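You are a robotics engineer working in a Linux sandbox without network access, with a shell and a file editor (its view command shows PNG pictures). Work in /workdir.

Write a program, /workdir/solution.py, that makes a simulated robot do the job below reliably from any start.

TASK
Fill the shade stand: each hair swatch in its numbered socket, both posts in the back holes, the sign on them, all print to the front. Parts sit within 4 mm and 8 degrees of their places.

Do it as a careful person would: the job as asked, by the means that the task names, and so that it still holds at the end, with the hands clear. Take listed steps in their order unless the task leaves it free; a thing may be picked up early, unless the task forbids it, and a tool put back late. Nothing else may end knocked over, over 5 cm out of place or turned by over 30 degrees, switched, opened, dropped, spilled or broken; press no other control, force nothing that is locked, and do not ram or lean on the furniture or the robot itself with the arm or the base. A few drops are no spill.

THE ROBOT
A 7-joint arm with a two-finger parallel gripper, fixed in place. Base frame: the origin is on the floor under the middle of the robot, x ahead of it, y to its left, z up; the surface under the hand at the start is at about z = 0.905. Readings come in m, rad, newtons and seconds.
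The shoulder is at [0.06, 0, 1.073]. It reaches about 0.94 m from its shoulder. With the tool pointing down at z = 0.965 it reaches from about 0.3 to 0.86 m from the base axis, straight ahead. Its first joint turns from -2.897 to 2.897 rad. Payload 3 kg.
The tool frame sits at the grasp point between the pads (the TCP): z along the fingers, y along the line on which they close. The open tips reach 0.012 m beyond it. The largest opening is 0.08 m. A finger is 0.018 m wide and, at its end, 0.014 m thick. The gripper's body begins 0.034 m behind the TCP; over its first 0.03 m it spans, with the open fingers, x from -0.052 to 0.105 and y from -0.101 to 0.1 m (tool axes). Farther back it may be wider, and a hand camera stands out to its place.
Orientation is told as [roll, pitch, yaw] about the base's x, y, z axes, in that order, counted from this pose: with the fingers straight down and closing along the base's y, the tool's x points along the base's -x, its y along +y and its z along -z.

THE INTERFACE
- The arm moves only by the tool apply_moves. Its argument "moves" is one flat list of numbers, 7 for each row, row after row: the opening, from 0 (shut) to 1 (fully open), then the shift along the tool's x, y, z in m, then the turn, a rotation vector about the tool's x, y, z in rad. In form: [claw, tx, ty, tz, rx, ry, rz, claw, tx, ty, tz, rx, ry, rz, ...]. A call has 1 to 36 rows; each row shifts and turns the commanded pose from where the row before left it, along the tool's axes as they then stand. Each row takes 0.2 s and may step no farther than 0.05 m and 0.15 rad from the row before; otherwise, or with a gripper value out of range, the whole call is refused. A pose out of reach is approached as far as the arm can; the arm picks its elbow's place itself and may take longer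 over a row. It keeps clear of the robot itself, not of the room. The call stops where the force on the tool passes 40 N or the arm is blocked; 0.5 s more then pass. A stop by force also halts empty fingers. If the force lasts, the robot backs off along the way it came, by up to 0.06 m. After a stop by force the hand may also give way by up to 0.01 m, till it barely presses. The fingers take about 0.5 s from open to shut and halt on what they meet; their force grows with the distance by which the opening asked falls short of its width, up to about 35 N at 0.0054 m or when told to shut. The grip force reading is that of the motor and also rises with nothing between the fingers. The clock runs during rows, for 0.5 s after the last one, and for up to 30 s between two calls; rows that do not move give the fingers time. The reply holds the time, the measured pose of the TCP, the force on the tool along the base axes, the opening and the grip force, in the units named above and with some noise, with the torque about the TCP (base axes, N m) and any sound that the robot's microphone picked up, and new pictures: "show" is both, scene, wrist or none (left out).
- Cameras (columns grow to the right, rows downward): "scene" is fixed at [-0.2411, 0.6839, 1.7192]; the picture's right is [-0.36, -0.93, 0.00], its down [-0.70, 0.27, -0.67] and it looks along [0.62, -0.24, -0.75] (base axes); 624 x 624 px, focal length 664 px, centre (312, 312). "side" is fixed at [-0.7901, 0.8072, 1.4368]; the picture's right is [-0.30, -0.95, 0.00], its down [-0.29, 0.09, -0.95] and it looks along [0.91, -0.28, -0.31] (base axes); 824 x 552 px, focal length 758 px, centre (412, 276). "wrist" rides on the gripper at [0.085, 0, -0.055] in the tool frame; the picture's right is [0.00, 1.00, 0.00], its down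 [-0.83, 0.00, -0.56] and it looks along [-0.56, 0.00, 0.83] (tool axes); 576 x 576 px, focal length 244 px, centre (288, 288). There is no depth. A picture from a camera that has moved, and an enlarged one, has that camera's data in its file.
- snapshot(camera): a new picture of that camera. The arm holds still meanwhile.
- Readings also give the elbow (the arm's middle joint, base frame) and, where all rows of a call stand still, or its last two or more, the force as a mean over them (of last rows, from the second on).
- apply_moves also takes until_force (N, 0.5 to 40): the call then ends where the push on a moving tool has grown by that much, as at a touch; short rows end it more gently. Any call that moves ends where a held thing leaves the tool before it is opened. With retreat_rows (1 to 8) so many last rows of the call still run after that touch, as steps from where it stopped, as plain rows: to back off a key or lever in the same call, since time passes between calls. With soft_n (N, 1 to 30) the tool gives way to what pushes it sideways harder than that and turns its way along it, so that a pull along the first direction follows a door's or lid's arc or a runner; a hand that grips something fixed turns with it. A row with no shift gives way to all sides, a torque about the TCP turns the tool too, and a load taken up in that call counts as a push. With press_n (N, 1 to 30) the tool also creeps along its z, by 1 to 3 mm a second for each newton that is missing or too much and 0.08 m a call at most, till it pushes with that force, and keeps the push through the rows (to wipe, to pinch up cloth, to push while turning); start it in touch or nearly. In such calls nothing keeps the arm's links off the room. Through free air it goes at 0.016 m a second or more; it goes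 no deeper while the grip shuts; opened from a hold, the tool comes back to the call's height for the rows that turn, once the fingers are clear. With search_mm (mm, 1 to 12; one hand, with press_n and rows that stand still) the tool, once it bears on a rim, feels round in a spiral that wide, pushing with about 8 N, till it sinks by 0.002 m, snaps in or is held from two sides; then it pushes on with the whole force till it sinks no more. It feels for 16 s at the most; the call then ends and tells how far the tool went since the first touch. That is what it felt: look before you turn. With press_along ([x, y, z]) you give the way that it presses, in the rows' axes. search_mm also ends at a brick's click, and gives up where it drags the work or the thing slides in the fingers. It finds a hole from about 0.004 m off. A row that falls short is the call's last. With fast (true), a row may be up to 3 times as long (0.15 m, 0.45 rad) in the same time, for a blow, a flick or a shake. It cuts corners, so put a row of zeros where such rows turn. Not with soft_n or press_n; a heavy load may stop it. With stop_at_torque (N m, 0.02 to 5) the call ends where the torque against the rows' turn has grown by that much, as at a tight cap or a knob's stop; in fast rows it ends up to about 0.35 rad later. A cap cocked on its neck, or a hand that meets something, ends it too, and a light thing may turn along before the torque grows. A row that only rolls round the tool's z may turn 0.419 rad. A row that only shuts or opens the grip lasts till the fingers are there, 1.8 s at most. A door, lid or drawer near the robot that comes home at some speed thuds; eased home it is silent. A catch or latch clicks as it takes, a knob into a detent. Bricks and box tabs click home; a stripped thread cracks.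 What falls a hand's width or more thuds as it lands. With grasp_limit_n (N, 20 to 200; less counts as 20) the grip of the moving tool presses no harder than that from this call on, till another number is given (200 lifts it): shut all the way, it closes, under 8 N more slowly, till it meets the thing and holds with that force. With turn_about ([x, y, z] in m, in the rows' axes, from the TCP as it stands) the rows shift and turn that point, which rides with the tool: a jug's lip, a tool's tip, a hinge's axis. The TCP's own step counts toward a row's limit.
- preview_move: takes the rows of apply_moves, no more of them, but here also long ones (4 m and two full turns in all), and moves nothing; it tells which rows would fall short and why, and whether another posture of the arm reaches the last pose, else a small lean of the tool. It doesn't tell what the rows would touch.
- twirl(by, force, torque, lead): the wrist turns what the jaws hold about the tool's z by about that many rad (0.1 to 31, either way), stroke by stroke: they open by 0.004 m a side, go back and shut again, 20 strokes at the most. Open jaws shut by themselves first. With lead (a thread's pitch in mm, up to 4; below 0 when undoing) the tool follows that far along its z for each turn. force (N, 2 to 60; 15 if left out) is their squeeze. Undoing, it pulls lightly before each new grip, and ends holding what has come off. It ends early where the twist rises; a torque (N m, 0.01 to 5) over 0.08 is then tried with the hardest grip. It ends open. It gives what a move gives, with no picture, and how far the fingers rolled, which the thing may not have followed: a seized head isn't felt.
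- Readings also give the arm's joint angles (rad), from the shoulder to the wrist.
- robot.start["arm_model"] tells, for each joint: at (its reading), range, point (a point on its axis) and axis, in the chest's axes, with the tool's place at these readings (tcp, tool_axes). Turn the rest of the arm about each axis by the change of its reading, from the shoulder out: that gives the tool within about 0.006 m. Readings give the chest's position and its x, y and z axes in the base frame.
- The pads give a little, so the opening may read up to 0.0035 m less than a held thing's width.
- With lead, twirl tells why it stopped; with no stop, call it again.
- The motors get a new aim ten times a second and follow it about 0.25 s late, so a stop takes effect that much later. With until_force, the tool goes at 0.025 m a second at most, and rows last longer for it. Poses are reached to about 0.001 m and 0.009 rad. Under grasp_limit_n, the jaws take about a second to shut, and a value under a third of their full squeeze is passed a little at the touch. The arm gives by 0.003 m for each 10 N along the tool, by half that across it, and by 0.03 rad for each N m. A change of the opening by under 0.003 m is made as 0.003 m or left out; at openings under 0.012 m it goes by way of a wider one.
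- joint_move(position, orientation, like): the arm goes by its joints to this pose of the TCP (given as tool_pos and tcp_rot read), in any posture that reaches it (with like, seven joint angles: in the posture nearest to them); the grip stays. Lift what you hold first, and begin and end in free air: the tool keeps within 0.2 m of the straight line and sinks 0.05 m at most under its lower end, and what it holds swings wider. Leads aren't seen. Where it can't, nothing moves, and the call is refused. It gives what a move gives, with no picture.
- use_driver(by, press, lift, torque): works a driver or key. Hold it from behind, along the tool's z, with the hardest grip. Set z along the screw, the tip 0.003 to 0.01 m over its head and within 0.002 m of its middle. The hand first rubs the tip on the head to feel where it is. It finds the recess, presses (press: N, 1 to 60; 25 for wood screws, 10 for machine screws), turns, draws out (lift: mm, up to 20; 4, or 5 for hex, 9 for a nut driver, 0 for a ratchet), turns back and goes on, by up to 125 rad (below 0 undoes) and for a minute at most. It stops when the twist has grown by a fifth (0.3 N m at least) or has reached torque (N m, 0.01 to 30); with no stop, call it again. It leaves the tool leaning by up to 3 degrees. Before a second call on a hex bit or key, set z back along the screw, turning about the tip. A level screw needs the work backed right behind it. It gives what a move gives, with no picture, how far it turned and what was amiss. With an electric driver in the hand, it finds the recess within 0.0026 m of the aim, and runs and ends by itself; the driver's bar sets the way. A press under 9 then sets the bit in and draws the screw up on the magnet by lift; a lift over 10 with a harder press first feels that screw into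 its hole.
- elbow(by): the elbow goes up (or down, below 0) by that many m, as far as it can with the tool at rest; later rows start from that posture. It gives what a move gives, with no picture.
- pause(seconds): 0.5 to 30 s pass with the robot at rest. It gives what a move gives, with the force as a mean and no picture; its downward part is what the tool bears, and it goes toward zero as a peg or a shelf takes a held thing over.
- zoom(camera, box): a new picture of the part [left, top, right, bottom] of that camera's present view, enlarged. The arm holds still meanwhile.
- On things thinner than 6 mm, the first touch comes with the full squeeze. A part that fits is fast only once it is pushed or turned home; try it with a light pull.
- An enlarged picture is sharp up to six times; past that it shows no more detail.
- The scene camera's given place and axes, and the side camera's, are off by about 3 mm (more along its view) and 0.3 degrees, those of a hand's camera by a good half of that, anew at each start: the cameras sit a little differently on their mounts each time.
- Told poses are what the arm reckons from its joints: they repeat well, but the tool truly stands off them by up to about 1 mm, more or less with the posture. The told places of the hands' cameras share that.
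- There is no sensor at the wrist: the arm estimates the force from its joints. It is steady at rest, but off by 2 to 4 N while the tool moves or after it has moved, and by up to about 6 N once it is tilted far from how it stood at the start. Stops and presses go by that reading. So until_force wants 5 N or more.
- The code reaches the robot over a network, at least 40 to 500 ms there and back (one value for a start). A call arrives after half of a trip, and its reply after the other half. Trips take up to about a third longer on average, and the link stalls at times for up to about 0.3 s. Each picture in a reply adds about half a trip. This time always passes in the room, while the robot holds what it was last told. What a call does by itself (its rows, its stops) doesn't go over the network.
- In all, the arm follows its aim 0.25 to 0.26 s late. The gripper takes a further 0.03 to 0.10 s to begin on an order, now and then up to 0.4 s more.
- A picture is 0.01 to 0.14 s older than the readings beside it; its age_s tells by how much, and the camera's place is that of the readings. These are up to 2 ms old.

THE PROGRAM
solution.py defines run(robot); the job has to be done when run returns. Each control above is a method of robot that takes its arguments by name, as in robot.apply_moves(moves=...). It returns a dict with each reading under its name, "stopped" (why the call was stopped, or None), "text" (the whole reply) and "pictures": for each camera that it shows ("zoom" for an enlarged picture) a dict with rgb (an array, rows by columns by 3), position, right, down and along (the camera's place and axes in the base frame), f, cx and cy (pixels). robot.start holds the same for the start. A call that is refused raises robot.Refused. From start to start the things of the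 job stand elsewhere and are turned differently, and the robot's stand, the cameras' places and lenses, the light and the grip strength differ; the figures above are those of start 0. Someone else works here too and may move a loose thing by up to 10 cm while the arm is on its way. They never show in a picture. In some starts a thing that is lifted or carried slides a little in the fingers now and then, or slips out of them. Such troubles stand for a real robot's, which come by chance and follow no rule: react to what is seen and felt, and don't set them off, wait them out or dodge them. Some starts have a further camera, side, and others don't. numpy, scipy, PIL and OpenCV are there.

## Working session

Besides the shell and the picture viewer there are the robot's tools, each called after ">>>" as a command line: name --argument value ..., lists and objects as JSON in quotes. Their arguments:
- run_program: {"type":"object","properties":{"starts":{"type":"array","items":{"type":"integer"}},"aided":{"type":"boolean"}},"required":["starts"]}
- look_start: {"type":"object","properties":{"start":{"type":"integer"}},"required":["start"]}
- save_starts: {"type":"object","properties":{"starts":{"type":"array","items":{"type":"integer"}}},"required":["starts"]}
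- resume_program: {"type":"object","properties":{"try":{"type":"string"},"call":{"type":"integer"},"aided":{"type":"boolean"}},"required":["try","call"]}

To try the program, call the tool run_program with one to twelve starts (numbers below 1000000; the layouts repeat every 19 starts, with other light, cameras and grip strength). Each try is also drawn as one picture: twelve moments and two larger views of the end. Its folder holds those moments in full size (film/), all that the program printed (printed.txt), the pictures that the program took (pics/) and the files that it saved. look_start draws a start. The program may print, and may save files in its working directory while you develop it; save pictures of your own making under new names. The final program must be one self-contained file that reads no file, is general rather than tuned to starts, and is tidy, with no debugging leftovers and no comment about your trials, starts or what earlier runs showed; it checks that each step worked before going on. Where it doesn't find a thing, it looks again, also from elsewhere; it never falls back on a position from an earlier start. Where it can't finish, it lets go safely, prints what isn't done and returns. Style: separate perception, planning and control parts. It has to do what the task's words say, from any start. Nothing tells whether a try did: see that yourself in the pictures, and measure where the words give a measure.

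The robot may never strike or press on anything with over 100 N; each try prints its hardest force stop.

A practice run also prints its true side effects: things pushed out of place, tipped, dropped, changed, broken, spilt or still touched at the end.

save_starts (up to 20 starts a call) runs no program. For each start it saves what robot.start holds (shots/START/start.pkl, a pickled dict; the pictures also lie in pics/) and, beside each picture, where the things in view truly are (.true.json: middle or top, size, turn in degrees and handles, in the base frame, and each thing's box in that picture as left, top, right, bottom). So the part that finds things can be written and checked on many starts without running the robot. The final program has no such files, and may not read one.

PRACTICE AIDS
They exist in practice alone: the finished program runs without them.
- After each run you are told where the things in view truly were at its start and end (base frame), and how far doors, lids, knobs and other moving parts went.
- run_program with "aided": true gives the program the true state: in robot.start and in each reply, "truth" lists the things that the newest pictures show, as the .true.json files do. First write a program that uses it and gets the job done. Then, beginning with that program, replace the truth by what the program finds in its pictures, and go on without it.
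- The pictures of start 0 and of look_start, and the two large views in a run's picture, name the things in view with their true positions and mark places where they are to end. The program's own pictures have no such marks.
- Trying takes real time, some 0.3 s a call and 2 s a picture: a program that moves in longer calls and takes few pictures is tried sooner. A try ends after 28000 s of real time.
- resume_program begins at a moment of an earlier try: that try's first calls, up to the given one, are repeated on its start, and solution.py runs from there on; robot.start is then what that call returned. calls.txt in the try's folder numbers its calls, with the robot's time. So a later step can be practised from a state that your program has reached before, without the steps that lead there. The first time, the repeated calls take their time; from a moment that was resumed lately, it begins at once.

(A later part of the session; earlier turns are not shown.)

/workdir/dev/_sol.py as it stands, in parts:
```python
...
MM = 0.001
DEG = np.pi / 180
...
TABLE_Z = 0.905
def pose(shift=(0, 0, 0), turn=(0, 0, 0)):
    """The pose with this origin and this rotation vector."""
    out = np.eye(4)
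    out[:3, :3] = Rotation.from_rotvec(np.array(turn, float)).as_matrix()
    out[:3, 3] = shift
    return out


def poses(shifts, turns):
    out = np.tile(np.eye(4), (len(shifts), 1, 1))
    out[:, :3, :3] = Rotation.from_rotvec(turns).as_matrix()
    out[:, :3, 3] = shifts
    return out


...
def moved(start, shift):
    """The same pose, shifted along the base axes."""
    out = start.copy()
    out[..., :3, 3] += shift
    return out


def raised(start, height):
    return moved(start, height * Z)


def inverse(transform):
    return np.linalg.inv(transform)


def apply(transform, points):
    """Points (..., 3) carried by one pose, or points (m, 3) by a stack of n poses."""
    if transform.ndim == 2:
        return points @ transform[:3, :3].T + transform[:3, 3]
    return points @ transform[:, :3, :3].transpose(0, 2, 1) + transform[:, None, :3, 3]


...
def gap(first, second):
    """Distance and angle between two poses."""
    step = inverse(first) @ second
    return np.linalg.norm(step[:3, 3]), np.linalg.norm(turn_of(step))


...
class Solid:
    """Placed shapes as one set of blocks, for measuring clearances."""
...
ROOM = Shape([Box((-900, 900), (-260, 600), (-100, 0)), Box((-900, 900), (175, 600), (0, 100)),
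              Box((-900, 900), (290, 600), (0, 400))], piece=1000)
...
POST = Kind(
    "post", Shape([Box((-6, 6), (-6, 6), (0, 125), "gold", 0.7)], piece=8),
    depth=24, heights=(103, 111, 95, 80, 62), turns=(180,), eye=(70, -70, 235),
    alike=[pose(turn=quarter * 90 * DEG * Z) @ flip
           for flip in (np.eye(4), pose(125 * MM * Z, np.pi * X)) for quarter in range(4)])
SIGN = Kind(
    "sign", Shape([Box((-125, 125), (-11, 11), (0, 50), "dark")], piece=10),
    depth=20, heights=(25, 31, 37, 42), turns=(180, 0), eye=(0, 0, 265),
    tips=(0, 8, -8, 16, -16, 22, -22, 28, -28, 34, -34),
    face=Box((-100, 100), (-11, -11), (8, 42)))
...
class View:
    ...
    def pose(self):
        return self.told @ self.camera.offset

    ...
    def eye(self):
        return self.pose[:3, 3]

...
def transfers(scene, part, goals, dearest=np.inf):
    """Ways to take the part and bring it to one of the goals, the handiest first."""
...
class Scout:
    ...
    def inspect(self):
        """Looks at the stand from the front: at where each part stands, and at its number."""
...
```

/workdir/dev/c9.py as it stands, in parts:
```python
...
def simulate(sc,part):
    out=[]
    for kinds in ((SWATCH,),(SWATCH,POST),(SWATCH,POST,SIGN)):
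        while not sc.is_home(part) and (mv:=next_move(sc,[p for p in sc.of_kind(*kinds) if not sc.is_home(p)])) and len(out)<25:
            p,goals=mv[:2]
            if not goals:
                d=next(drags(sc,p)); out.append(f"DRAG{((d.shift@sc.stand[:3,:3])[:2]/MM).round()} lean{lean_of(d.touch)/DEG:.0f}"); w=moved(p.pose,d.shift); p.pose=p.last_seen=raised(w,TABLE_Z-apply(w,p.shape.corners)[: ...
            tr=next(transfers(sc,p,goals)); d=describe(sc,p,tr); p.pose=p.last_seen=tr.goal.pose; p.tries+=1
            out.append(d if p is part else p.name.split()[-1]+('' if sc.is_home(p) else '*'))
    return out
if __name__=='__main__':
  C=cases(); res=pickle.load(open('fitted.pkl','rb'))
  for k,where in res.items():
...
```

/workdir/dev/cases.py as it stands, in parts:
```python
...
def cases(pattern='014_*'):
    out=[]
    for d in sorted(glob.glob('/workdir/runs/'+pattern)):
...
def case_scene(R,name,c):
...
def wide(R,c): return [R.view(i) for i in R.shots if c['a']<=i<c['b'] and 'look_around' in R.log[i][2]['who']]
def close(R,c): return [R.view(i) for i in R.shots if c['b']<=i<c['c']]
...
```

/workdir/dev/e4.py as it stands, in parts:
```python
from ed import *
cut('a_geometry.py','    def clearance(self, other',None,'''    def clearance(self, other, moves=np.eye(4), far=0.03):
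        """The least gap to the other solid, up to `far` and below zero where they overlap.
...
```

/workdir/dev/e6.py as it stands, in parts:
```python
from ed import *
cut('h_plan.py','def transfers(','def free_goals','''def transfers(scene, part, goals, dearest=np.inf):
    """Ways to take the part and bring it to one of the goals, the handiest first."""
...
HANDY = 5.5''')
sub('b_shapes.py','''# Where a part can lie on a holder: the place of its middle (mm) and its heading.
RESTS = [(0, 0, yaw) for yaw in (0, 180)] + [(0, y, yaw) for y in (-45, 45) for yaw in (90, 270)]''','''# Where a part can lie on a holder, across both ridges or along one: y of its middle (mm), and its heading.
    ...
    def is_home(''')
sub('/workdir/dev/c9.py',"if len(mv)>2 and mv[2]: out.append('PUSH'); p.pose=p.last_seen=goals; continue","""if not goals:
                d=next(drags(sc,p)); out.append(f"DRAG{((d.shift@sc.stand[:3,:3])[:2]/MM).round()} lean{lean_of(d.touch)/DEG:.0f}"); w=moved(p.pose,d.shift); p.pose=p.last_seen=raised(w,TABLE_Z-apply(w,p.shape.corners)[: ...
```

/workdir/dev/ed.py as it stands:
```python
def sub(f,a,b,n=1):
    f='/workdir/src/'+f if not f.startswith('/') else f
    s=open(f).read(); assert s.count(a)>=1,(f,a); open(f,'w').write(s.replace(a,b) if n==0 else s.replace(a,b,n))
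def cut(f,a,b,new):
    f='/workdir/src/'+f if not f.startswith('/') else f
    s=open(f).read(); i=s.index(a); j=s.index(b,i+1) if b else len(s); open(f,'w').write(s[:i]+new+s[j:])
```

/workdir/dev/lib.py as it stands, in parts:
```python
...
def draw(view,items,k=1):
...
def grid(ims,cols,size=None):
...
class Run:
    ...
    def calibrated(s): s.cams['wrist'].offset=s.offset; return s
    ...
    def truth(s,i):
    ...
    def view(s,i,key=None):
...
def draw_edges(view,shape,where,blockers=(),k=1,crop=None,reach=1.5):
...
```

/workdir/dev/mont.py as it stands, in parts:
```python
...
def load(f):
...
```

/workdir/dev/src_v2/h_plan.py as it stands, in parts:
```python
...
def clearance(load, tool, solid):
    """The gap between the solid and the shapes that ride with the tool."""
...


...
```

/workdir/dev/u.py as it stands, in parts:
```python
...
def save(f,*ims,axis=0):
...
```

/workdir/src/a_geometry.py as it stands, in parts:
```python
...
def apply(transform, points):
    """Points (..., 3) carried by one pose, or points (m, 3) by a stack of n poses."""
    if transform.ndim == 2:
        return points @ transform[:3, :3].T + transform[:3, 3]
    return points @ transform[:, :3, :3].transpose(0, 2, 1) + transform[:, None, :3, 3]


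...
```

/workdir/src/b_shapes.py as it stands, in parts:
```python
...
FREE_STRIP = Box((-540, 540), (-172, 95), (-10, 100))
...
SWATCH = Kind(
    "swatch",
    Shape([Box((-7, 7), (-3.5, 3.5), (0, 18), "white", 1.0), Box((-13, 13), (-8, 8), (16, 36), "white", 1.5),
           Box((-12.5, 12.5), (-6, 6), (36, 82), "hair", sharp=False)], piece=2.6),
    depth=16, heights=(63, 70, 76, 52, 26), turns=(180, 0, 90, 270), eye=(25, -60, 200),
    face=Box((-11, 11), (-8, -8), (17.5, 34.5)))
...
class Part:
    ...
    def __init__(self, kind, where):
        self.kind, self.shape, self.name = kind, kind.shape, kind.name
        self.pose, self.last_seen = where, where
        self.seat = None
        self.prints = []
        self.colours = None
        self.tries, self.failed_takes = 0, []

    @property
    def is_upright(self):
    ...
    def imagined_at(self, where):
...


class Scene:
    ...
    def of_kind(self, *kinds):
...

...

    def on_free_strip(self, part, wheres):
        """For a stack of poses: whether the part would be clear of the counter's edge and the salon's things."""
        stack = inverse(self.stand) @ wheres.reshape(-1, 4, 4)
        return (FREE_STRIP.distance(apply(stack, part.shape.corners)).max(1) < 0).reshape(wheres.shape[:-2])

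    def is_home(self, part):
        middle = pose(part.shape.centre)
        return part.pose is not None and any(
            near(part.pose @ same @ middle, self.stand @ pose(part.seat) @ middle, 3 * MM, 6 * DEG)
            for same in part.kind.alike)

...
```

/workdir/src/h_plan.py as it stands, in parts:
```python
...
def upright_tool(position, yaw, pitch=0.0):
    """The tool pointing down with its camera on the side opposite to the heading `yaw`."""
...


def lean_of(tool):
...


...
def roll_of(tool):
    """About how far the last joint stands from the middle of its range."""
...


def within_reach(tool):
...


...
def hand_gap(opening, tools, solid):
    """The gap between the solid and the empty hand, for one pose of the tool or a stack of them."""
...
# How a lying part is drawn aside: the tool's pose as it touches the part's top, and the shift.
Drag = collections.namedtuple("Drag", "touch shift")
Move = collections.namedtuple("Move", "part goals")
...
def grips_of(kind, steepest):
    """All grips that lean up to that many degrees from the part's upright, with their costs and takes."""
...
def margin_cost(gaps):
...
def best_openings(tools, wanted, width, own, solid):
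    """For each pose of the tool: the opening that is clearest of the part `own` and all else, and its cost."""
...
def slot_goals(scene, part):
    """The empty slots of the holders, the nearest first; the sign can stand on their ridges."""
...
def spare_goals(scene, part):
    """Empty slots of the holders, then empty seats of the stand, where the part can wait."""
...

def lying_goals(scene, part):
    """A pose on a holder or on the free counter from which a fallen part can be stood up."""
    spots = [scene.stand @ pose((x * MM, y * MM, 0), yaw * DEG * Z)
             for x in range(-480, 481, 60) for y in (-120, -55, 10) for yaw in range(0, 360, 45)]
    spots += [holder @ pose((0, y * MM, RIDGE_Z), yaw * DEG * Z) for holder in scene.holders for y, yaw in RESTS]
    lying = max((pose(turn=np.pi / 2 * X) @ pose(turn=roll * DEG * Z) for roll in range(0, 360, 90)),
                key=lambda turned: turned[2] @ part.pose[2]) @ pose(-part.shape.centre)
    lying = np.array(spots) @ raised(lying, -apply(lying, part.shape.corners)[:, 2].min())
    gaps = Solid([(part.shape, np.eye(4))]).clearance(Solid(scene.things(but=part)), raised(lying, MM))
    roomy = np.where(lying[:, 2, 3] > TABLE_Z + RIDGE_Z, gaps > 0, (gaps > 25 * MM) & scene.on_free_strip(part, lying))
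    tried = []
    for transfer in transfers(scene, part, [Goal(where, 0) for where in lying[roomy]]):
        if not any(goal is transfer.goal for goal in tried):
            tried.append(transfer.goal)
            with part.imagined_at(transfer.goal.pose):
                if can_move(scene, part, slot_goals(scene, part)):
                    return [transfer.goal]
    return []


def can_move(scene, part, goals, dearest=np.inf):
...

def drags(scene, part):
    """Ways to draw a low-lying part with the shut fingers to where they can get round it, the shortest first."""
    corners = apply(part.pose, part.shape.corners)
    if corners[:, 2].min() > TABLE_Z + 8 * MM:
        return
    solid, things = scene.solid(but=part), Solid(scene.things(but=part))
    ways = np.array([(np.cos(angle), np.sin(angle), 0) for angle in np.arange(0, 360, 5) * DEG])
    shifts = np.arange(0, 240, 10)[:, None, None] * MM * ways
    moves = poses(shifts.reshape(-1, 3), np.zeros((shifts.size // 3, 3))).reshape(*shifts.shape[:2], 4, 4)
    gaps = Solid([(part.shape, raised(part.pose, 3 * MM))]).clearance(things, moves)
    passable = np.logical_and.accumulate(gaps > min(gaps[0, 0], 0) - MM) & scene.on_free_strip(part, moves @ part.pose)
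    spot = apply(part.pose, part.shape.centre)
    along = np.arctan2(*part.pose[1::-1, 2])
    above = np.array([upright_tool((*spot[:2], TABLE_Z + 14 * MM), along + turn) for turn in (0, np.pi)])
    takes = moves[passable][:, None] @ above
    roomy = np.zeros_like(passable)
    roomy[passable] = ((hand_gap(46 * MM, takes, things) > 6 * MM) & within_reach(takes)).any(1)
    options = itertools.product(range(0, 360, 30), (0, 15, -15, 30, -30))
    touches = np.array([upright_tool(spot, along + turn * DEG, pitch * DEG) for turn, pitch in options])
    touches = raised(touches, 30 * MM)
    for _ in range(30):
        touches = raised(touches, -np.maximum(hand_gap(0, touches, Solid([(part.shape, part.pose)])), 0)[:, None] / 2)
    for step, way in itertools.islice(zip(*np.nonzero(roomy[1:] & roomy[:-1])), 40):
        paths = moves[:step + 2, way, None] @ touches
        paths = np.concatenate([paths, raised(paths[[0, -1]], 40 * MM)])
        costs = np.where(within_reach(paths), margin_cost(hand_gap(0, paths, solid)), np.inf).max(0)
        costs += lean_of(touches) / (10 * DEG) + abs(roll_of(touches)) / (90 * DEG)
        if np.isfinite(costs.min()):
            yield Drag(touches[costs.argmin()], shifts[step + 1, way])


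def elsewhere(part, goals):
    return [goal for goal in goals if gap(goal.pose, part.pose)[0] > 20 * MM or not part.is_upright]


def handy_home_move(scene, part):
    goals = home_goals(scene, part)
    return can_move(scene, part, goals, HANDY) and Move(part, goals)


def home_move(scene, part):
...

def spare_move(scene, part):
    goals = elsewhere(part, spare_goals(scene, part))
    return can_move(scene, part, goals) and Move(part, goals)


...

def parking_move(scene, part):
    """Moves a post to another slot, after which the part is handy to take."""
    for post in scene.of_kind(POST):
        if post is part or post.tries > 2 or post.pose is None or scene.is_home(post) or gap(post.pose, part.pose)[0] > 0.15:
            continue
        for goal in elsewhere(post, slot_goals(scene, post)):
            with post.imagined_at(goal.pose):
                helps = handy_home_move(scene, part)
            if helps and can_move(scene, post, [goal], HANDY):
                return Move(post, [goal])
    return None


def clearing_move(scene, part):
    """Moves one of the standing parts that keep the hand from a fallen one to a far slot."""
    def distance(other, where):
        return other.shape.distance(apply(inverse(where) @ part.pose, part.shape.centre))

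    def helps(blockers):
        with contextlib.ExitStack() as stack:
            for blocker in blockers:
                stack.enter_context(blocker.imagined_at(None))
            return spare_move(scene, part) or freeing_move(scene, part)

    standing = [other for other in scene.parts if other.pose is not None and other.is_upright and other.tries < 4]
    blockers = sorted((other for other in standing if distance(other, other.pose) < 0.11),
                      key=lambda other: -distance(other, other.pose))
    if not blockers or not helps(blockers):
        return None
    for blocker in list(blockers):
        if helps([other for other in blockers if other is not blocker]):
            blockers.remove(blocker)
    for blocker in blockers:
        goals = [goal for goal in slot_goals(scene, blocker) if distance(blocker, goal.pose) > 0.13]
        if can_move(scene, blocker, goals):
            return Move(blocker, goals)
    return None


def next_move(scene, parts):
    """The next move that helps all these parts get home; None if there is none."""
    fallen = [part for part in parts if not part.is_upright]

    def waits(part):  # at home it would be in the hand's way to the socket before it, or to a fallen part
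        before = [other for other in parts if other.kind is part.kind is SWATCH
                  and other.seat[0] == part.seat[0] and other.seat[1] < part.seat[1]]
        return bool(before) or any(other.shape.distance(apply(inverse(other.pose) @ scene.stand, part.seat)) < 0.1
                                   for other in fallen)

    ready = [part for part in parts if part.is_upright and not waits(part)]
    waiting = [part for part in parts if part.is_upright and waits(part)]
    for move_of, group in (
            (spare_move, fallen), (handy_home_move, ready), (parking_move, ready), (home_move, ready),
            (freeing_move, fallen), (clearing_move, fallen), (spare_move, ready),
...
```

```bash
cd /workdir/dev; cat > e40.py <<'EOF'
from ed import *
cut('h_plan.py','def drags(scene, part):','def handy_home_move','''def drags(scene, part):
    """Ways to draw a low-lying part with the shut fingers to where they can get round it, the shortest first."""
    if apply(part.pose, part.shape.corners)[:, 2].min() > TABLE_Z + 8 * MM:
        return
    solid, things = scene.solid(but=part), Solid(scene.things(but=part))
    ways = np.array([(np.cos(angle), np.sin(angle), 0) for angle in np.arange(0, 360, 5) * DEG])
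    shifts = np.arange(0, 260, 10)[:, None, None] * MM * ways
    moves = poses(shifts.reshape(-1, 3), np.zeros((shifts.size // 3, 3))).reshape(*shifts.shape[:2], 4, 4)
    gaps = Solid([(part.shape, raised(part.pose, 3 * MM))]).clearance(things, moves)
    beyond = scene.beyond_free_strip(part, moves @ part.pose)
    passable = np.logical_and.accumulate((gaps > min(gaps[0, 0], 0) - MM) & (beyond < max(beyond[0, 0], 0) + MM))
    spot, along = apply(part.pose, part.shape.centre), np.arctan2(*part.pose[1::-1, 2])
    takes = moves[passable][:, None] @ np.array(
        [upright_tool((*spot[:2], TABLE_Z + 14 * MM), along + turn) for turn in (0, np.pi)])
    roomy = np.zeros_like(passable)
    roomy[passable] = ((hand_gap(46 * MM, takes, things) > 6 * MM) & within_reach(takes)).any(1)
    touches = np.array([upright_tool(spot + 30 * MM * Z, along + turn * DEG, pitch * DEG)
                        for turn in range(0, 360, 30) for pitch in (0, 15, -15, 30, -30)])
    for _ in range(30):
        touches = raised(touches, -np.maximum(hand_gap(0, touches, Solid([(part.shape, part.pose)])), 0)[:, None] / 2)
    ends = []
    for step, way in zip(*np.nonzero(roomy[2:] & roomy[1:-1])):
        shift, paths = shifts[step + 2, way], moves[:step + 3, way, None] @ touches
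        if all(np.linalg.norm(shift - end) > 25 * MM for end in ends):
            paths = np.concatenate([paths, raised(paths[[0, -1]], 40 * MM)])
            costs = np.where(within_reach(paths), margin_cost(hand_gap(0, paths, solid)), np.inf).max(0)
            costs += lean_of(touches) / (10 * DEG) + abs(roll_of(touches)) / (90 * DEG)
            if np.isfinite(costs.min()):
                ends.append(shift)
                yield Drag(part, touches[costs.argmin()], shift)


def elsewhere(part, goals):
    return [goal for goal in goals if gap(goal.pose, part.pose)[0] > 20 * MM]


''')
cut('h_plan.py','def spare_move(scene, part):','def parking_move','''def relay_move(scene, part):
    """Moves a standing part to a spare seat from which it can get home."""
    for goal in elsewhere(part, spare_goals(scene, part)):
        with part.imagined_at(goal.pose):
            helps = home_move(scene, part)
        if helps and can_move(scene, part, [goal]):
            return Move(part, [goal])
    return None


def standing_move(scene, part):
    """Stands a fallen part up in a slot of a holder, or else in any seat."""
    return next((Move(part, goals) for goals in (slot_goals(scene, part), spare_goals(scene, part))
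                 if can_move(scene, part, goals)), None)


def laying_move(scene, part):
    goals = lying_goals(scene, part)
    return goals and Move(part, goals)


def dragging_move(scene, part):
    """Draws a fallen part to where it can be picked up."""
    for drag in itertools.islice(drags(scene, part), 5):
        with part.imagined_at(dragged_pose(drag)):
            if standing_move(scene, part) or laying_move(scene, part):
                return drag
    return None


def dragged_pose(drag):
    where = moved(drag.part.pose, drag.shift)
    return raised(where, TABLE_Z - apply(where, drag.part.shape.corners)[:, 2].min())


''')
cut('h_plan.py','def clearing_move(scene, part):',None,'''def clearing_move(scene, part):
    """Moves a standing part that keeps the hand from this one, or from its seat, to a far slot."""
    spots = [apply(part.pose, part.shape.centre)] + [apply(scene.stand, part.seat)] * part.is_upright
    next_steps = [home_move] if part.is_upright else [standing_move, laying_move, dragging_move]

    def distance(other, where):
        return other.shape.distance(apply(inverse(where), np.array(spots))).min()

    def helps(blockers):
        with contextlib.ExitStack() as stack:
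            for blocker in blockers:
                stack.enter_context(blocker.imagined_at(None))
            return any(step(scene, part) for step in next_steps)

    blockers = [other for other in scene.parts if other is not part and other.pose is not None
                and other.is_upright and other.tries < 4 and distance(other, other.pose) < 0.11]
    if not blockers or not helps(blockers):
        return None
    for blocker in sorted(blockers, key=lambda other: -distance(other, other.pose)):
        if helps([other for other in blockers if other is not blocker]):
            blockers.remove(blocker)
    for blocker in blockers:
        goals = [goal for goal in slot_goals(scene, blocker) if distance(blocker, goal.pose) > 0.13]
        if can_move(scene, blocker, goals):
            blocker.makes_way_for = part
            return Move(blocker, goals)
    return None


def next_move(scene, parts):
    """The next move or drag that helps all these parts get home; None if there is none."""
    fallen = [part for part in parts if not part.is_upright]

    def waits(part):  # at home it would be in the hand's way to the socket before it, or to another part
        before = [other for other in parts if other.kind is part.kind is SWATCH
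                  and other.seat[0] == part.seat[0] and other.seat[1] < part.seat[1]]
        beside = [other for other in fallen if other.shape.distance(apply(inverse(other.pose) @ scene.stand, part.seat)) < 0.1]
        return bool(before or beside) or part.makes_way_for in parts

    ready = [part for part in parts if part.is_upright and not waits(part)]
    waiting = [part for part in parts if part.is_upright and waits(part)]
    for move_of, group in (
            (standing_move, fallen), (handy_home_move, ready), (parking_move, ready), (home_move, ready),
            (laying_move, fallen), (dragging_move, fallen), (relay_move, ready), (clearing_move, fallen + ready),
            (handy_home_move, waiting), (parking_move, waiting), (home_move, waiting), (relay_move, waiting)):
        for part in group:
            move = move_of(scene, part)
            if move:
                return move
    return None

''')
sub('h_plan.py','Drag = collections.namedtuple("Drag", "touch shift")','Drag = collections.namedtuple("Drag", "part touch shift")')
sub('h_plan.py','(gaps > 25 * MM) & scene.on_free_strip(part, lying))','(gaps > 25 * MM) & (scene.beyond_free_strip(part, lying) < 0))')
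cut('b_shapes.py','    def on_free_strip','    def is_home','''    def beyond_free_strip(self, part, wheres):
        """For a stack of poses: how far the part would stick out toward the counter's edge or the salon's things."""
        stack = inverse(self.stand) @ wheres.reshape(-1, 4, 4)
        return FREE_STRIP.distance(apply(stack, part.shape.corners)).max(1).reshape(wheres.shape[:-2])

''')
sub('b_shapes.py','        self.tries, self.failed_takes = 0, []\n','        self.tries, self.failed_takes = 0, []\n        self.makes_way_for = None\n')
sub('/workdir/dev/c9.py','''            p,goals=mv[:2]
            if not goals:
                d=next(drags(sc,p)); out''','''            p,goals=mv[:2]
            if isinstance(mv,Drag):
                d=mv; out''')
EOF
python e40.py; (timeout 560 python c9.py 9 14 19 20 22 23 > c9a.txt 2>&1 &) ; sleep 3; timeout 560 python c9.py 24 27 30 31 37 39 0 7 8 > c9b.txt 2>&1; cat c9a.txt c9b.txt
```

```text
9 swatch 10 53 False post* 8 11 12 5 post post sign
14 swatch 3 31 False 4 6 7 10 post* 5 11 post* 8 12 post* 9 post post sign
0 swatch 3 3 True [z52 a4 w25 o35 lean32/40 gap7/8 d16] [z70 a0 w12 o36 lean0/0 gap13/13 d16]
7 swatch 3 0 True [z70 a0 w12 o36 lean2/0 gap28/14 d16]
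8 swatch 4 1 True [z70 a0 w12 o36 lean2/0 gap12/14 d16]
24 swatch 6 8 True 7 9 10 post* 5 11 post* 8 [z70 a8 w25 o31 lean1/5 gap1/5 d0] [z63 a11 w25 o49 lean45/45 gap5/4 d16] [z70 a0 w12 o36 lean0/0 gap13/12 d16]
27 swatch 5 48 False 11 post* 8 post post sign
30 swatch 4 12 True 7 9 post* 8 DRAG[-21. -56.] lean15 post* 5 11 [z26 a8 w26 o50 lean16/20 gap3/3 d0] [z63 a11 w25 o49 lean45/45 gap5/26 d16] [z70 a0 w12 o36 lean0/0 gap30/13 d16]
31 swatch 6 8 True 7 9 10 post* 5 11 post* 8 [z52 a0 w25 o49 lean3/0 gap4/3 d0] [z52 a4 w25 o49 lean45/45 gap8/16 d16] [z70 a0 w12 o36 lean0/0 gap17/12 d16]
37 swatch 6 7 True 7 9 10 post* 5 11 post* 8 [z63 a0 w12 o68 lean42/50 gap12/17 d16] [z70 a0 w12 o36 lean0/0 gap30/12 d16]
39 swatch 8 1 True [z70 a0 w12 o28 lean1/0 gap8/15 d16]
```

```bash
cd /workdir/dev; sleep 60; cat c9a.txt; cat > c10.py <<'EOF'
from cases import *
C=cases(); res=pickle.load(open('fitted.pkl','rb')); ims=[]
for k in map(int,sys.argv[1:]):
    R,name,c=C[k]; sc,part=case_scene(R,name,c); V=wide(R,c)
    im=draw(V[0],[(part.shape,res[k])]); cv2.putText(im,str(k),(5,30),0,1,(255,0,0),2); ims.append(im)
    im=draw(close(R,c)[2],[(part.shape,res[k])]); ims.append(im)
    print(k,(inverse(sc.stand)@res[k])[:3]/[1,1,1,MM], apply(res[k],part.shape.centre))
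save('a.png',grid(ims,4,400))
EOF
python c10.py 9 14 27
```

```text
9 swatch 10 53 False post* 8 11 12 5 post post sign
14 swatch 3 31 False 4 6 7 10 post* 5 11 post* 8 12 post* 9 post post sign
9 [[  0.878  -0.358  -0.319 174.493]
 [ -0.323   0.049  -0.945 -51.015]
 [  0.354   0.933  -0.073  12.257]] [0.459 0.302 0.914]
14 [[  0.298  -0.071  -0.952 236.237]
 [ -0.954   0.016  -0.3    91.114]
 [  0.036   0.997  -0.063  10.626]] [0.534 0.326 0.913]
27 [[ -0.01    0.084  -0.996  49.325]
 [  0.001   0.996   0.084 -70.833]
 [  1.     -0.001  -0.01   12.899]] [0.473 0.391 0.917]
```

View /workdir/v/a.png

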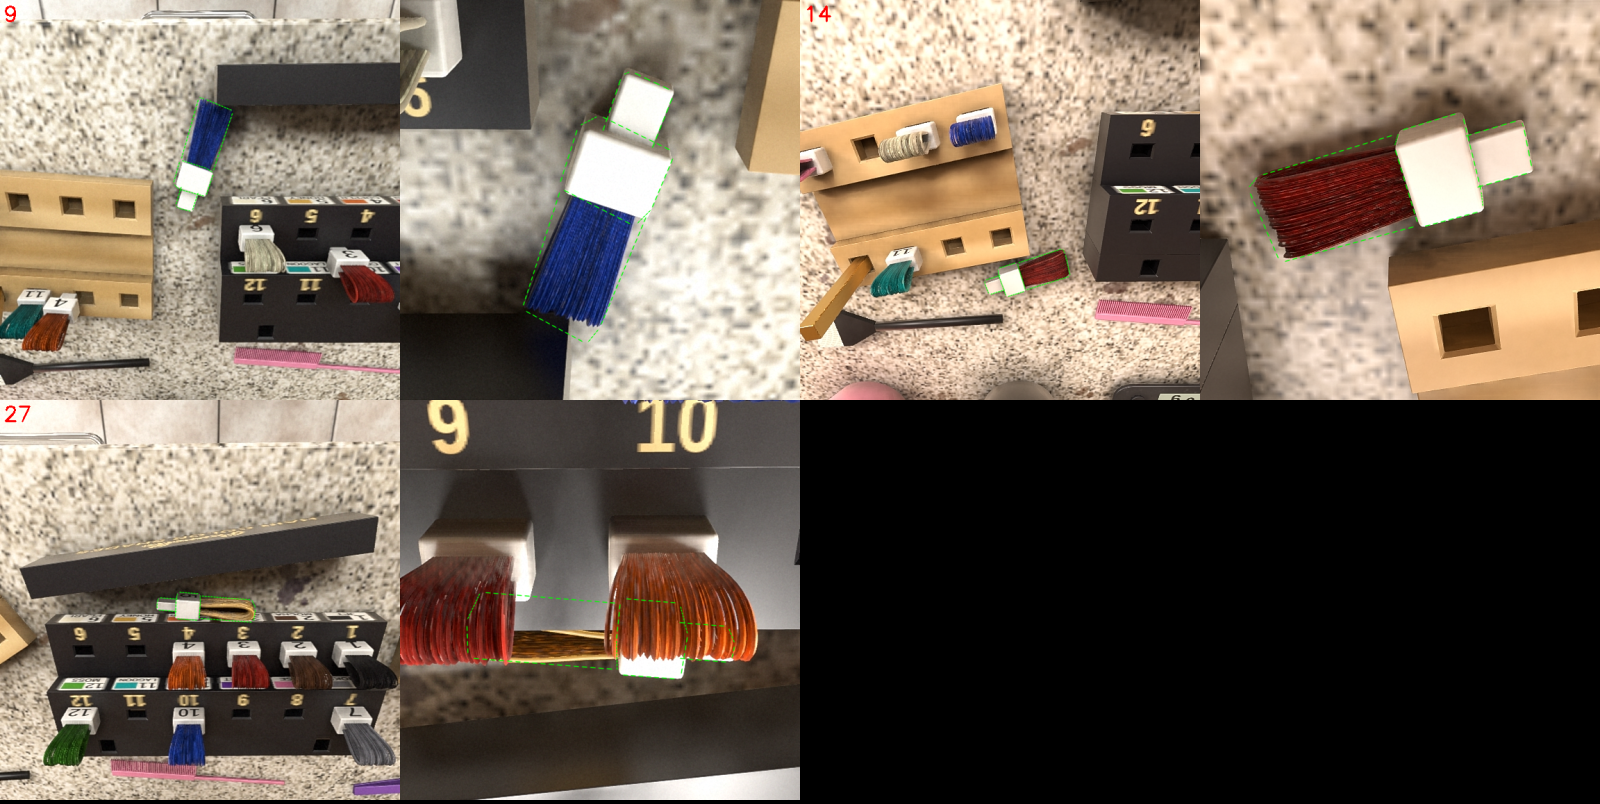

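```bash
cd /workdir/dev; cat c9a.txt; pkill -f c9.py; cat > c11.py <<'EOF'
from c9 import *
C=cases(); res=pickle.load(open('fitted.pkl','rb'))
for k in map(int,sys.argv[1:]):
    R,name,c=C[k]; sc,part=case_scene(R,name,c); part.pose=part.last_seen=res[k]; sc.parts=[p for p in sc.parts if p.pose is not None]
    while (mv:=next_move(sc,[p for p in sc.of_kind(SWATCH) if p is not part and not sc.is_home(p) and (p.seat[0]!=part.seat[0] or p.seat[1]<part.seat[1])])) :
        p,goals=mv; p.pose=p.last_seen=next(transfers(sc,p,goals)).goal.pose; p.tries+=1
    for nosign in (0,1):
        sign=sc.of_kind(SIGN)[0]
        with sign.imagined_at(None if nosign else sign.pose):
            t0=time.time()
            print(k,'nosign',nosign,'stand',bool(standing_move(sc,part)),'lay',bool(laying_move(sc,part)),round(time.time()-t0,1))
            for d in itertools.islice(drags(sc,part),8):
                t0=time.time()
                with part.imagined_at(dragged_pose(d)):
                    w=part.pose; 
                    print('   ',((d.shift@sc.stand[:3,:3])[:2]/MM).round(),bool(standing_move(sc,part)),bool(laying_move(sc,part)),round(time.time()-t0,1))
    print('sign slots',len(slot_goals(sc,sign)),can_move(sc,sign,slot_goals(sc,sign)))
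EOF
timeout 500 python c11.py 9 14 27
```

```text
9 swatch 10 53 False post* 8 11 12 5 post post sign
14 swatch 3 31 False 4 6 7 10 post* 5 11 post* 8 12 post* 9 post post sign
9 nosign 0 stand False lay False 1.7
9 nosign 1 stand False lay False 1.2
    [-23. -19.] False False 1.1
    [ -0. -30.] False False 1.0
    [ 26. -31.] False False 0.9
    [-56. -20.] False False 1.1
    [-85. -31.] False False 1.1
sign slots 4 True
14 nosign 0 stand False lay False 1.5
14 nosign 1 stand False lay False 1.5
sign slots 2 True
27 nosign 0 stand False lay False 1.7
27 nosign 1 stand False lay False 1.6
sign slots 4 True
```

```bash
cd /workdir/dev; cat > e41.py <<'EOF'
from ed import *
sub('h_plan.py','''def lying_goals(scene, part):''','''def laid_flat(part):
    """The part's pose when it lies flat at the origin, along the y axis, with the same side up as now."""
    lying = max((pose(turn=np.pi / 2 * X) @ pose(turn=roll * DEG * Z) for roll in range(0, 360, 90)),
                key=lambda turned: turned[2] @ part.pose[2]) @ pose(-part.shape.centre)
    return raised(lying, -apply(lying, part.shape.corners)[:, 2].min())


def lying_goals(scene, part):''')
cut('h_plan.py','''    lying = max((pose(turn=np.pi / 2 * X) @ pose(turn=roll * DEG * Z) for roll in range(0, 360, 90)),
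                key=lambda turned: turned[2] @ part.pose[2]) @ pose(-part.shape.centre)
    lying = np''','    gaps = Solid([(part.shape, np.eye(4))])','''    lying = np.array(spots) @ laid_flat(part)
''')
cut('h_plan.py','def dragged_pose','def parking_move','''def dragged_pose(drag):
    part = drag.part
    middle, heading = apply(part.pose, part.shape.centre) + drag.shift, np.arctan2(*part.pose[1::-1, 2])
    return pose((*middle[:2], TABLE_Z), (heading + np.pi / 2) * Z) @ laid_flat(part)


''')
EOF
python e41.py; cat > c12.py <<'EOF'
from c9 import *
C=cases(); res=pickle.load(open('fitted.pkl','rb'))
for k in map(int,sys.argv[1:]):
    R,name,c=C[k]; sc,part=case_scene(R,name,c); part.pose=part.last_seen=res[k]; sc.parts=[p for p in sc.parts if p.pose is not None]
    while (mv:=next_move(sc,[p for p in sc.of_kind(SWATCH) if p is not part and not sc.is_home(p) and (p.seat[0]!=part.seat[0] or p.seat[1]<part.seat[1])])) :
        p,goals=mv; p.pose=p.last_seen=next(transfers(sc,p,goals)).goal.pose; p.tries+=1
    solid, own = sc.solid(but=part), Solid([(part.shape, part.pose)])
    grips, costs, takes = grips_of(part.kind,130); takes=part.pose@takes
    ok=within_reach(takes); print(k,len(takes),ok.sum())
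    for w in set(g.width for g in grips):
        ch=np.nonzero(ok&np.array([g.width==w for g in grips]))[0]
        if not len(ch): continue
        g=hand_gap(w+6*MM,takes[ch],solid); i=ch[g.argmax()]
        print(' w',w,len(ch),'best gap',g.max()/MM,inverse(grips[i].held)[:3,3]/MM,lean_of(takes[i])/DEG,[(round(float(hand_gap(w+6*MM,takes[i],Solid([t])))/MM)) for t in [(ROOM,sc.stand)]+sc.things(part)])
        o,cst=best_openings(takes[ch],np.ones(len(ch),bool),w,own,solid); print('   usable',np.isfinite(cst).sum())
EOF
timeout 500 python c12.py 14 27;  timeout 300 python c11.py 9
```

```text
14 6740 1160
 w 0.026000000000000002 232 best gap -12.400154449009756 [ 0. 11. 26.] 28.69711827606782 [-9, -9, 30, -5, 30, 30, 30, 18, 30, 30, 30, 30, 29, -9, 30, -12, 30]
   usable 0
 w 0.025 928 best gap -1.1938633917748798 [ 0.  8. 70.] 4.176753521284087 [-1, 0, 30, 7, 30, 30, 30, 30, 30, 30, 30, 30, 30, 2, 30, 0, 30]
   usable 0
27 6740 1069
 w 0.012 844 best gap -18.471053228227575 [-4.  0. 52.] 0.5633930715923215 [-2, -18, 30, 30, 30, 3, -12, -11, 13, -15, 30, 30, 30, 30, -6]
   usable 0
 w 0.016 225 best gap -19.270420609478347 [11. -0. 26.] 19.437705485021823 [11, -19, 30, 30, 30, 30, 7, -18, 30, -14, 30, -11, 30, 30, -12]
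   usable 0
9 nosign 0 stand False lay False 1.8
9 nosign 1 stand False lay False 1.3
    [-23. -19.] True True 2.0
    [ -0. -30.] True True 2.1
    [ 26. -31.] True True 1.9
    [-56. -20.] True True 2.0
    [-85. -31.] True True 2.0
sign slots 4 True
```

```bash
cd /workdir/dev; cat > c13.py <<'EOF'
from c9 import *
import inspect
C=cases(); res=pickle.load(open('fitted.pkl','rb'))
k=27
R,name,c=C[k]; sc,part=case_scene(R,name,c); part.pose=part.last_seen=res[k]; sc.parts=[p for p in sc.parts if p.pose is not None]
for drop in (['sign'],['sign','swatch 2','swatch 3','swatch 4','swatch 10']):
  with contextlib.ExitStack() as st:
    for p in sc.parts:
        if p.name in drop: st.enter_context(p.imagined_at(None))
    src=inspect.getsource(drags).replace("    ends = []","    ends = []; print(passable.sum(),roomy.sum(),(roomy[2:]&roomy[1:-1]).sum(),hand_gap(0,touches,solid).max(),within_reach(touches).sum())")
    exec(src,S.__dict__)
    for d in itertools.islice(S.drags(sc,part),6):
        with part.imagined_at(dragged_pose(d)):
            print('   ',((d.shift@sc.stand[:3,:3])[:2]/MM).round(),bool(standing_move(sc,part)),bool(laying_move(sc,part)))
print([p.name for p in sc.parts])
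EOF
timeout 500 python c13.py
```

```text
577 69 42 0.0009992380770441171 50
577 133 104 0.0009992380770441171 50
['swatch 1', 'swatch 2', 'swatch 3', 'swatch 4', 'swatch 5', 'swatch 8', 'swatch 10', 'swatch 11', 'swatch 12', 'left post', 'right post', 'sign']
```

```bash
cd /workdir/dev; cat > e42.py <<'EOF'
from ed import *
sub('h_plan.py','''    touches = np.array([upright_tool(spot + 30 * MM * Z, along + turn * DEG, pitch * DEG)
                        for turn in range(0, 360, 30) for pitch in (0, 15, -15, 30, -30)])
''','''    touches = np.array([upright_tool(apply(pose(spot, along * Z), (0, aside * MM, 30 * MM)), along + turn * DEG, pitch * DEG)
                        for aside in (0, 5, -5) for turn in range(0, 360, 30) for pitch in (0, 15, -15, 30, -30)])
''')
sub('h_plan.py','''            costs += lean_of(touches) / (10 * DEG) + abs(roll_of(touches)) / (90 * DEG)
''','''            costs += lean_of(touches) / (10 * DEG) + abs(roll_of(touches)) / (90 * DEG)
            costs += np.linalg.norm(touches[:, :2, 3] - spot[:2], axis=1) / (3 * MM)
''')
sub('a_geometry.py','''    if transform.ndim == 2:
        return points @''','''    if transform.ndim == 2:
        return np.asarray(points) @''')
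EOF
python e42.py; (timeout 560 python c9.py 9 27 20 22 23 > c9a.txt 2>&1 &) ; sleep 3; timeout 400 python c9.py 19 > c9b.txt 2>&1; cat c9a.txt c9b.txt
```

```text
9 swatch 10 80 False post* 8 11 12 5 sign* DRAG[-23. -19.] lean0 DRAG[-19.   5.] lean0 DRAG[-20.   0.] lean0 DRAG[-20.   0.] lean0 DRAG[-20.   0.] lean0 DRAG[-20.   2.] lean0 DRAG[-20.   0.] lean0 DRAG[-20.   0.] lean0 DRAG[-20.  -2.] lean0 DRAG[-20.   2.] lean0 DRAG[-20.  -2.] lean0 DRAG[-20.   0.] lean0 DRAG[19. -5.] lean0 DRAG[-19.   5.] lean0 DRAG[19. -5.] lean0 DRAG[-19.   5.] lean0 DRAG[19. -5.] lean0 DRAG[-19.   5.] lean0 DRAG[19. -5.] lean0
20 swatch 6 13 True 7 9 post* 8 DRAG[ 65. -46.] lean0 post* 10 [z63 a8 w25 o49 lean7/5 gap12/5 d0] [z63 a11 w25 o49 lean45/45 gap5/14 d16] [z70 a0 w12 o36 lean10/10 gap12/12 d16]
22 left post 7 False 5 11 post* 8 post sign
23 swatch 8 3 True [z63 a8 w25 o41 lean4/0 gap3/5 d0] [z63 a11 w25 o49 lean45/45 gap5/14 d16] [z63 a0 w12 o36 lean0/0 gap30/15 d16]
27 swatch 5 30 True sign* DRAG[ 58. -69.] lean30 post* 8 [z63 a4 w12 o36 lean14/15 gap4/5 d0] [z63 a8 w12 o36 lean45/45 gap7/13 d16] post* [z70 a0 w12 o36 lean0/0 gap30/12 d16]
19 swatch 3 144 True 7 6 9 [z70 a11 w25 o31 lean16/20 gap1/6 d0] [z63 a11 w25 o49 lean45/45 gap5/26 d16] 4 10 12 post* 5 11 post* 8 4* [z76 a4 w25 o49 lean5/5 gap22/1 d16]
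```

```bash
cd /workdir/dev; python - <<'EOF'
from ed import *
sub('/workdir/dev/c9.py','w=moved(p.pose,d.shift); p.pose=p.last_seen=raised(w,TABLE_Z-apply(w,p.shape.corners)[:,2].min());','p.pose=p.last_seen=dragged_pose(d);')
EOF
python c10.py 22; timeout 400 python c9.py 9
```

```text
22 [[   0.819    0.068   -0.57  -166.122]
 [  -0.573    0.036   -0.819   44.11 ]
 [  -0.036    0.997    0.069    6.516]] [0.262 0.547 0.916]
9 swatch 10 33 True post* 8 11 12 5 sign* DRAG[-23. -19.] lean0 [z63 a11 w25 o49 lean45/45 gap5/27 d16] post* [z63 a0 w12 o36 lean0/0 gap24/17 d16]
```

View /workdir/v/a.png

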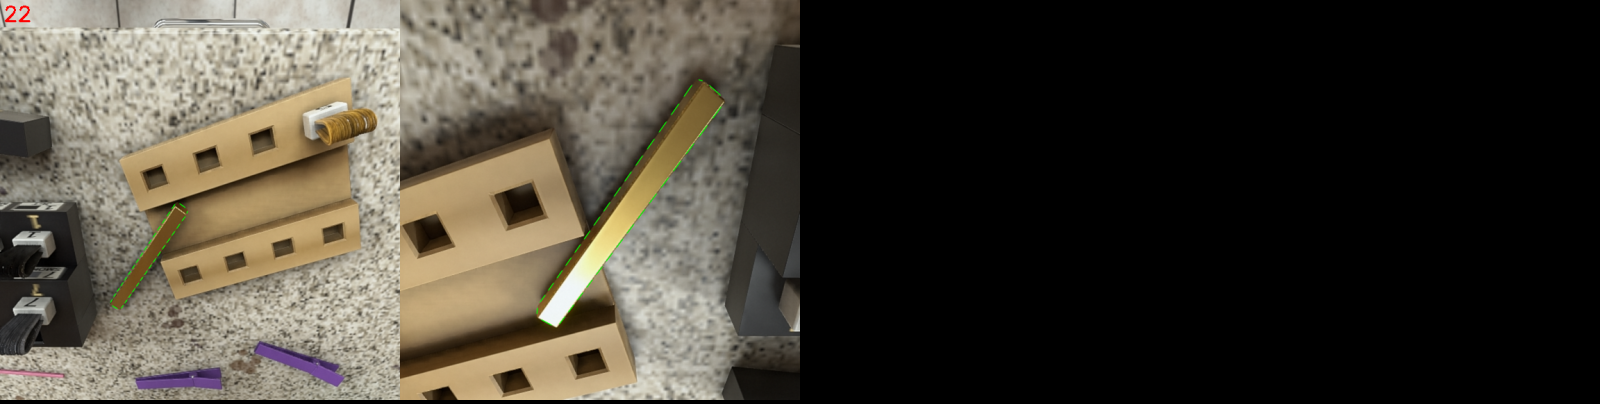

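```bash
cd /workdir/dev; python - <<'EOF'
from lib import *
R=Run('014_start1')
for t in R.truth(0): print({k:v for k,v in t.items() if k not in('box',)})
EOF
grep -h "" ../runs/014_start1/printed.txt | head -30; cat tl.py; cat slip.py
```

```text
{'name': 'black hair swatch', 'centre': [0.613, 0.081, 0.952], 'size': [0.026, 0.016, 0.082], 'yaw': -61.0, 'tilt': 0, 'foot_top_z': [0.911, 0.993]}
{'name': 'brown hair swatch', 'centre': [0.174, 0.519, 0.952], 'size': [0.026, 0.016, 0.082], 'yaw': -46.0, 'tilt': 0, 'foot_top_z': [0.911, 0.993]}
{'name': 'red hair swatch', 'centre': [0.67, 0.163, 0.952], 'size': [0.026, 0.016, 0.082], 'yaw': -61.0, 'tilt': 0, 'foot_top_z': [0.911, 0.992]}
{'name': 'orange hair swatch', 'centre': [0.208, 0.613, 0.952], 'size': [0.026, 0.016, 0.082], 'yaw': -46.0, 'tilt': 0, 'foot_top_z': [0.911, 0.992]}
{'name': 'gold hair swatch', 'centre': [0.113, 0.582, 0.952], 'size': [0.026, 0.016, 0.082], 'yaw': -46.0, 'tilt': 0, 'foot_top_z': [0.911, 0.993]}
{'name': 'cream hair swatch', 'centre': [0.592, 0.12, 0.952], 'size': [0.026, 0.016, 0.082], 'yaw': -61.0, 'tilt': 0, 'foot_top_z': [0.911, 0.993]}
{'name': 'grey hair swatch', 'centre': [0.239, 0.581, 0.952], 'size': [0.026, 0.016, 0.082], 'yaw': -46.0, 'tilt': 0, 'foot_top_z': [0.911, 0.992]}
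{'name': 'pink hair swatch', 'centre': [0.634, 0.043, 0.952], 'size': [0.026, 0.016, 0.082], 'yaw': -61.0, 'tilt': 0, 'foot_top_z': [0.911, 0.993]}
{'name': 'purple hair swatch', 'centre': [0.205, 0.487, 0.952], 'size': [0.026, 0.016, 0.082], 'yaw': -46.0, 'tilt': 0, 'foot_top_z': [0.911, 0.993]}
{'name': 'blue hair swatch', 'centre': [0.57, 0.158, 0.952], 'size': [0.026, 0.016, 0.082], 'yaw': -61.0, 'tilt': 0, 'foot_top_z': [0.911, 0.993]}
{'name': 'teal hair swatch', 'centre': [0.692, 0.125, 0.952], 'size': [0.026, 0.016, 0.082], 'yaw': -61.0, 'tilt': 0, 'foot_top_z': [0.911, 0.992]}
{'name': 'green hair swatch', 'centre': [0.143, 0.551, 0.952], 'size': [0.026, 0.016, 0.082], 'yaw': -46.0, 'tilt': 0, 'foot_top_z': [0.911, 0.993]}
{'name': 'gold sign post', 'centre': [0.178, 0.645, 0.972], 'size': [0.012, 0.012, 0.125], 'yaw': -46.0, 'tilt': 0, 'foot_top_z': [0.91, 1.035]}
{'name': 'gold sign post', 'centre': [0.713, 0.086, 0.972], 'size': [0.012, 0.012, 0.125], 'yaw': -61.0, 'tilt': 0, 'foot_top_z': [0.91, 1.035]}
{'name': 'black shade sign', 'centre': [0.411, 0.259, 0.93], 'size': [0.25, 0.022, 0.05], 'yaw': -38.0, 'tilt': 0, 'foot_top_z': [0.905, 0.955]}
{'name': 'black shade stand', 'centre': [0.445, 0.374, 0.935], 'size': [0.286, 0.118, 0.06], 'yaw': -45.0, 'tilt': 0, 'foot_top_z': [0.905, 0.965]}
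DROP swatch 3 [ -9. -34. 102.]
swatch 3: it slipped out of the fingers; looking again.
   lies (array([-12., -69.,  45.]), 73)
DROP swatch 4 [-336.    1.   34.]
swatch 4: it slipped out of the fingers; looking again.
   lies (array([-337.,    3.,   47.]), 0)
DROP swatch 12 [-338.  -88.   64.]
swatch 12: it slipped out of the fingers; looking again.
   lies (array([-339.,  -89.,   47.]), 0)
DROP swatch 11 [69. 13. 97.]
swatch 11: it slipped out of the fingers; looking again.
   lies (array([68., 12., 85.]), 0)
right post: it is not where it was; looking again.
DROP sign [ 43. -68. 202.]
sign: it slipped out of the fingers; looking again.
   lies (array([ 129., -211., -894.]), 90)
Not done: swatch 3 is not in its place; swatch 4 is not in its place; swatch 11 is not in its place; swatch 12 is not in its place; sign is not in its place.
cpu 35.8 calls 565
"""timeline of a run: tl.py RUN [from to]"""
from lib import *
def main():
    R=Run(sys.argv[1]); a,b=(int(x) for x in sys.argv[2:4]) if len(sys.argv)>2 else (0,10**6); st=R.stand if R.stand is not None else np.eye(4)
    for i,(name,kw,r) in enumerate(R.log):
        if not a<=i<=b: continue
        for n in r['notes']:
            if n[0]=='fit':
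                D=inverse(n[2][0])@n[2][1]; print('      fit',n[1],(D[:3,3]/MM).round(1),(turn_of(D)/DEG).round(1),round(n[2][2],2),'at',(apply(inverse(st),n[2][1][:3,3])/MM).round(1))
            elif n[0]!='calibrate': print('     ',n)
        if name=='preview_move':
            if 'would fall short' in r: print(i,'preview',r['text'][:110])
            continue
        who='/'.join(w for w in r['who'] if w not in('send','follow','look','<genexpr>','<listcomp>','bring'))
        if 'tool_pos' in r and name!='zoom':
            T=R.tool(i); ex={k:v for k,v in kw.items() if k not in('moves','press_along')}
            print(i,who,len(kw.get('moves',[]))//7,ex or '',(apply(inverse(st),T[:3,3])/MM).round(1),f"lean {lean_of(T)/DEG:.0f} w {r['width']*1000:.1f} F {np.linalg.norm(r['contact_force']):.0f}",(r['stopped'] or '')[:100])
        else: print(i,who,name)
if __name__=='__main__': main()
"""slip.py GLOB: context of slips"""
from lib import *
for d in sorted(glob.glob('/workdir/runs/'+sys.argv[1])):
    if not os.path.exists(d+"/log.pkl"): continue
    R=Run(d); st=R.stand
    for i,(name,kw,r) in enumerate(R.log):
        if name=='apply_moves' and kw['moves'][0]==0 and r['width']<0.005 and R.reading(i-1)['width']>0.005:
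            print(os.path.basename(d),i,(r['stopped'] or '')[:150],[l for l in r['text'].split('\n') if 'hear' in l or 'sound' in l])
            for j in range(i-3,i+1):
                n,k,q=R.log[j]
                if n=='apply_moves': print('    ',j,'/'.join(q['who'][3:6]),len(k['moves'])//7,'t',round(q['time'],1),(apply(inverse(st),R.tool(j)[:3,3])/MM).round(0),f"lean {lean_of(R.tool(j))/DEG:.0f} w {q['width']*1000:.1f} gf {q['gripper_force']:.0f} F {np.round(q['contact_force'],0)}")
```

```bash
cd /workdir/dev; cat > c14.py <<'EOF'
from lib import *
rows=[]; ims=[]
for d in sorted(glob.glob('/workdir/runs/01[2-4]_*')):
    R=Run(d).calibrated()
    for i,l in enumerate(R.log):
        for n in l[2]['notes']:
            if n[0]=='fit' and n[1]=='match' and len(n[2])>4:
                j=i-1
                while j>0 and R.log[j][0] not in('zoom','snapshot'): j-=1
                who=R.log[j][2]['who']
                if 'confirm' in who:
                    rows.append((n[2][3],n[2][2],n[2][4],d[-11:],j,who[-4:]))
                    if n[2][3]=='post' and (n[2][2]<0.6 or n[2][4]<0.45) and len(ims)<12:
                        ims.append(draw_edges(R.view(j),POST.shape,n[2][1])); print(rows[-1])
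for k in('swatch','post','sign'):
    a=np.array([r[1:3] for r in rows if r[0]==k]); print(k,len(a),np.percentile(a,(0,2,5,25,50),axis=0).T)
save('a.png',grid(ims,4,400))
EOF
python c14.py
```

```text
Traceback (most recent call last):
  File "/workdir/dev/c14.py", line 4, in <module>
    R=Run(d).calibrated()
      ~~~^^^
  File "/workdir/dev/lib.py", line 50, in __init__
    s.d=d; s.log=pickle.load(open(d+'/log.pkl','rb')); s.cams={c:Camera() for c in s.log[0][2]['pictures']}
                             ~~~~^^^^^^^^^^^^^^^^^^^
FileNotFoundError: [Errno 2] No such file or directory: '/workdir/runs/013_start18/log.pkl'
```

View /workdir/v/a.png

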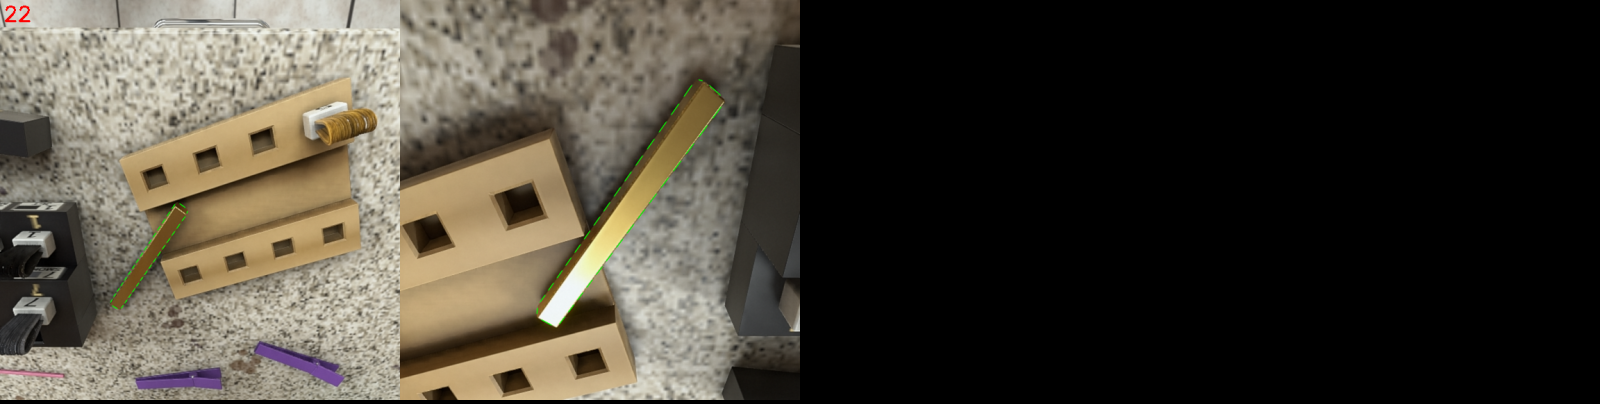

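```bash
cd /workdir/dev; sed -i 's/01\[2-4\]_/01[24]_/' c14.py; python c14.py
```

```text
('post', 0.17857142857142858, np.float64(0.14194021395557066), '/014_start1', 492, ['bring', 'confirm', 'view', 'look'])
('post', 0.17857142857142858, np.float64(0.18176059940886366), '014_start13', 580, ['bring', 'confirm', 'view', 'look'])
('post', 0.17857142857142858, np.float64(0.16566405033463616), '014_start13', 583, ['relocate', 'confirm', 'view', 'look'])
swatch 271 [[0.4   0.873 0.897 0.931 0.966]
 [0.172 0.704 0.713 0.811 0.904]]
post 66 [[0.179 0.179 0.803 1.    1.   ]
 [0.142 0.17  0.749 1.    1.   ]]
sign 35 [[0.537 0.538 0.615 0.667 0.685]
 [0.158 0.158 0.459 0.609 0.631]]
```

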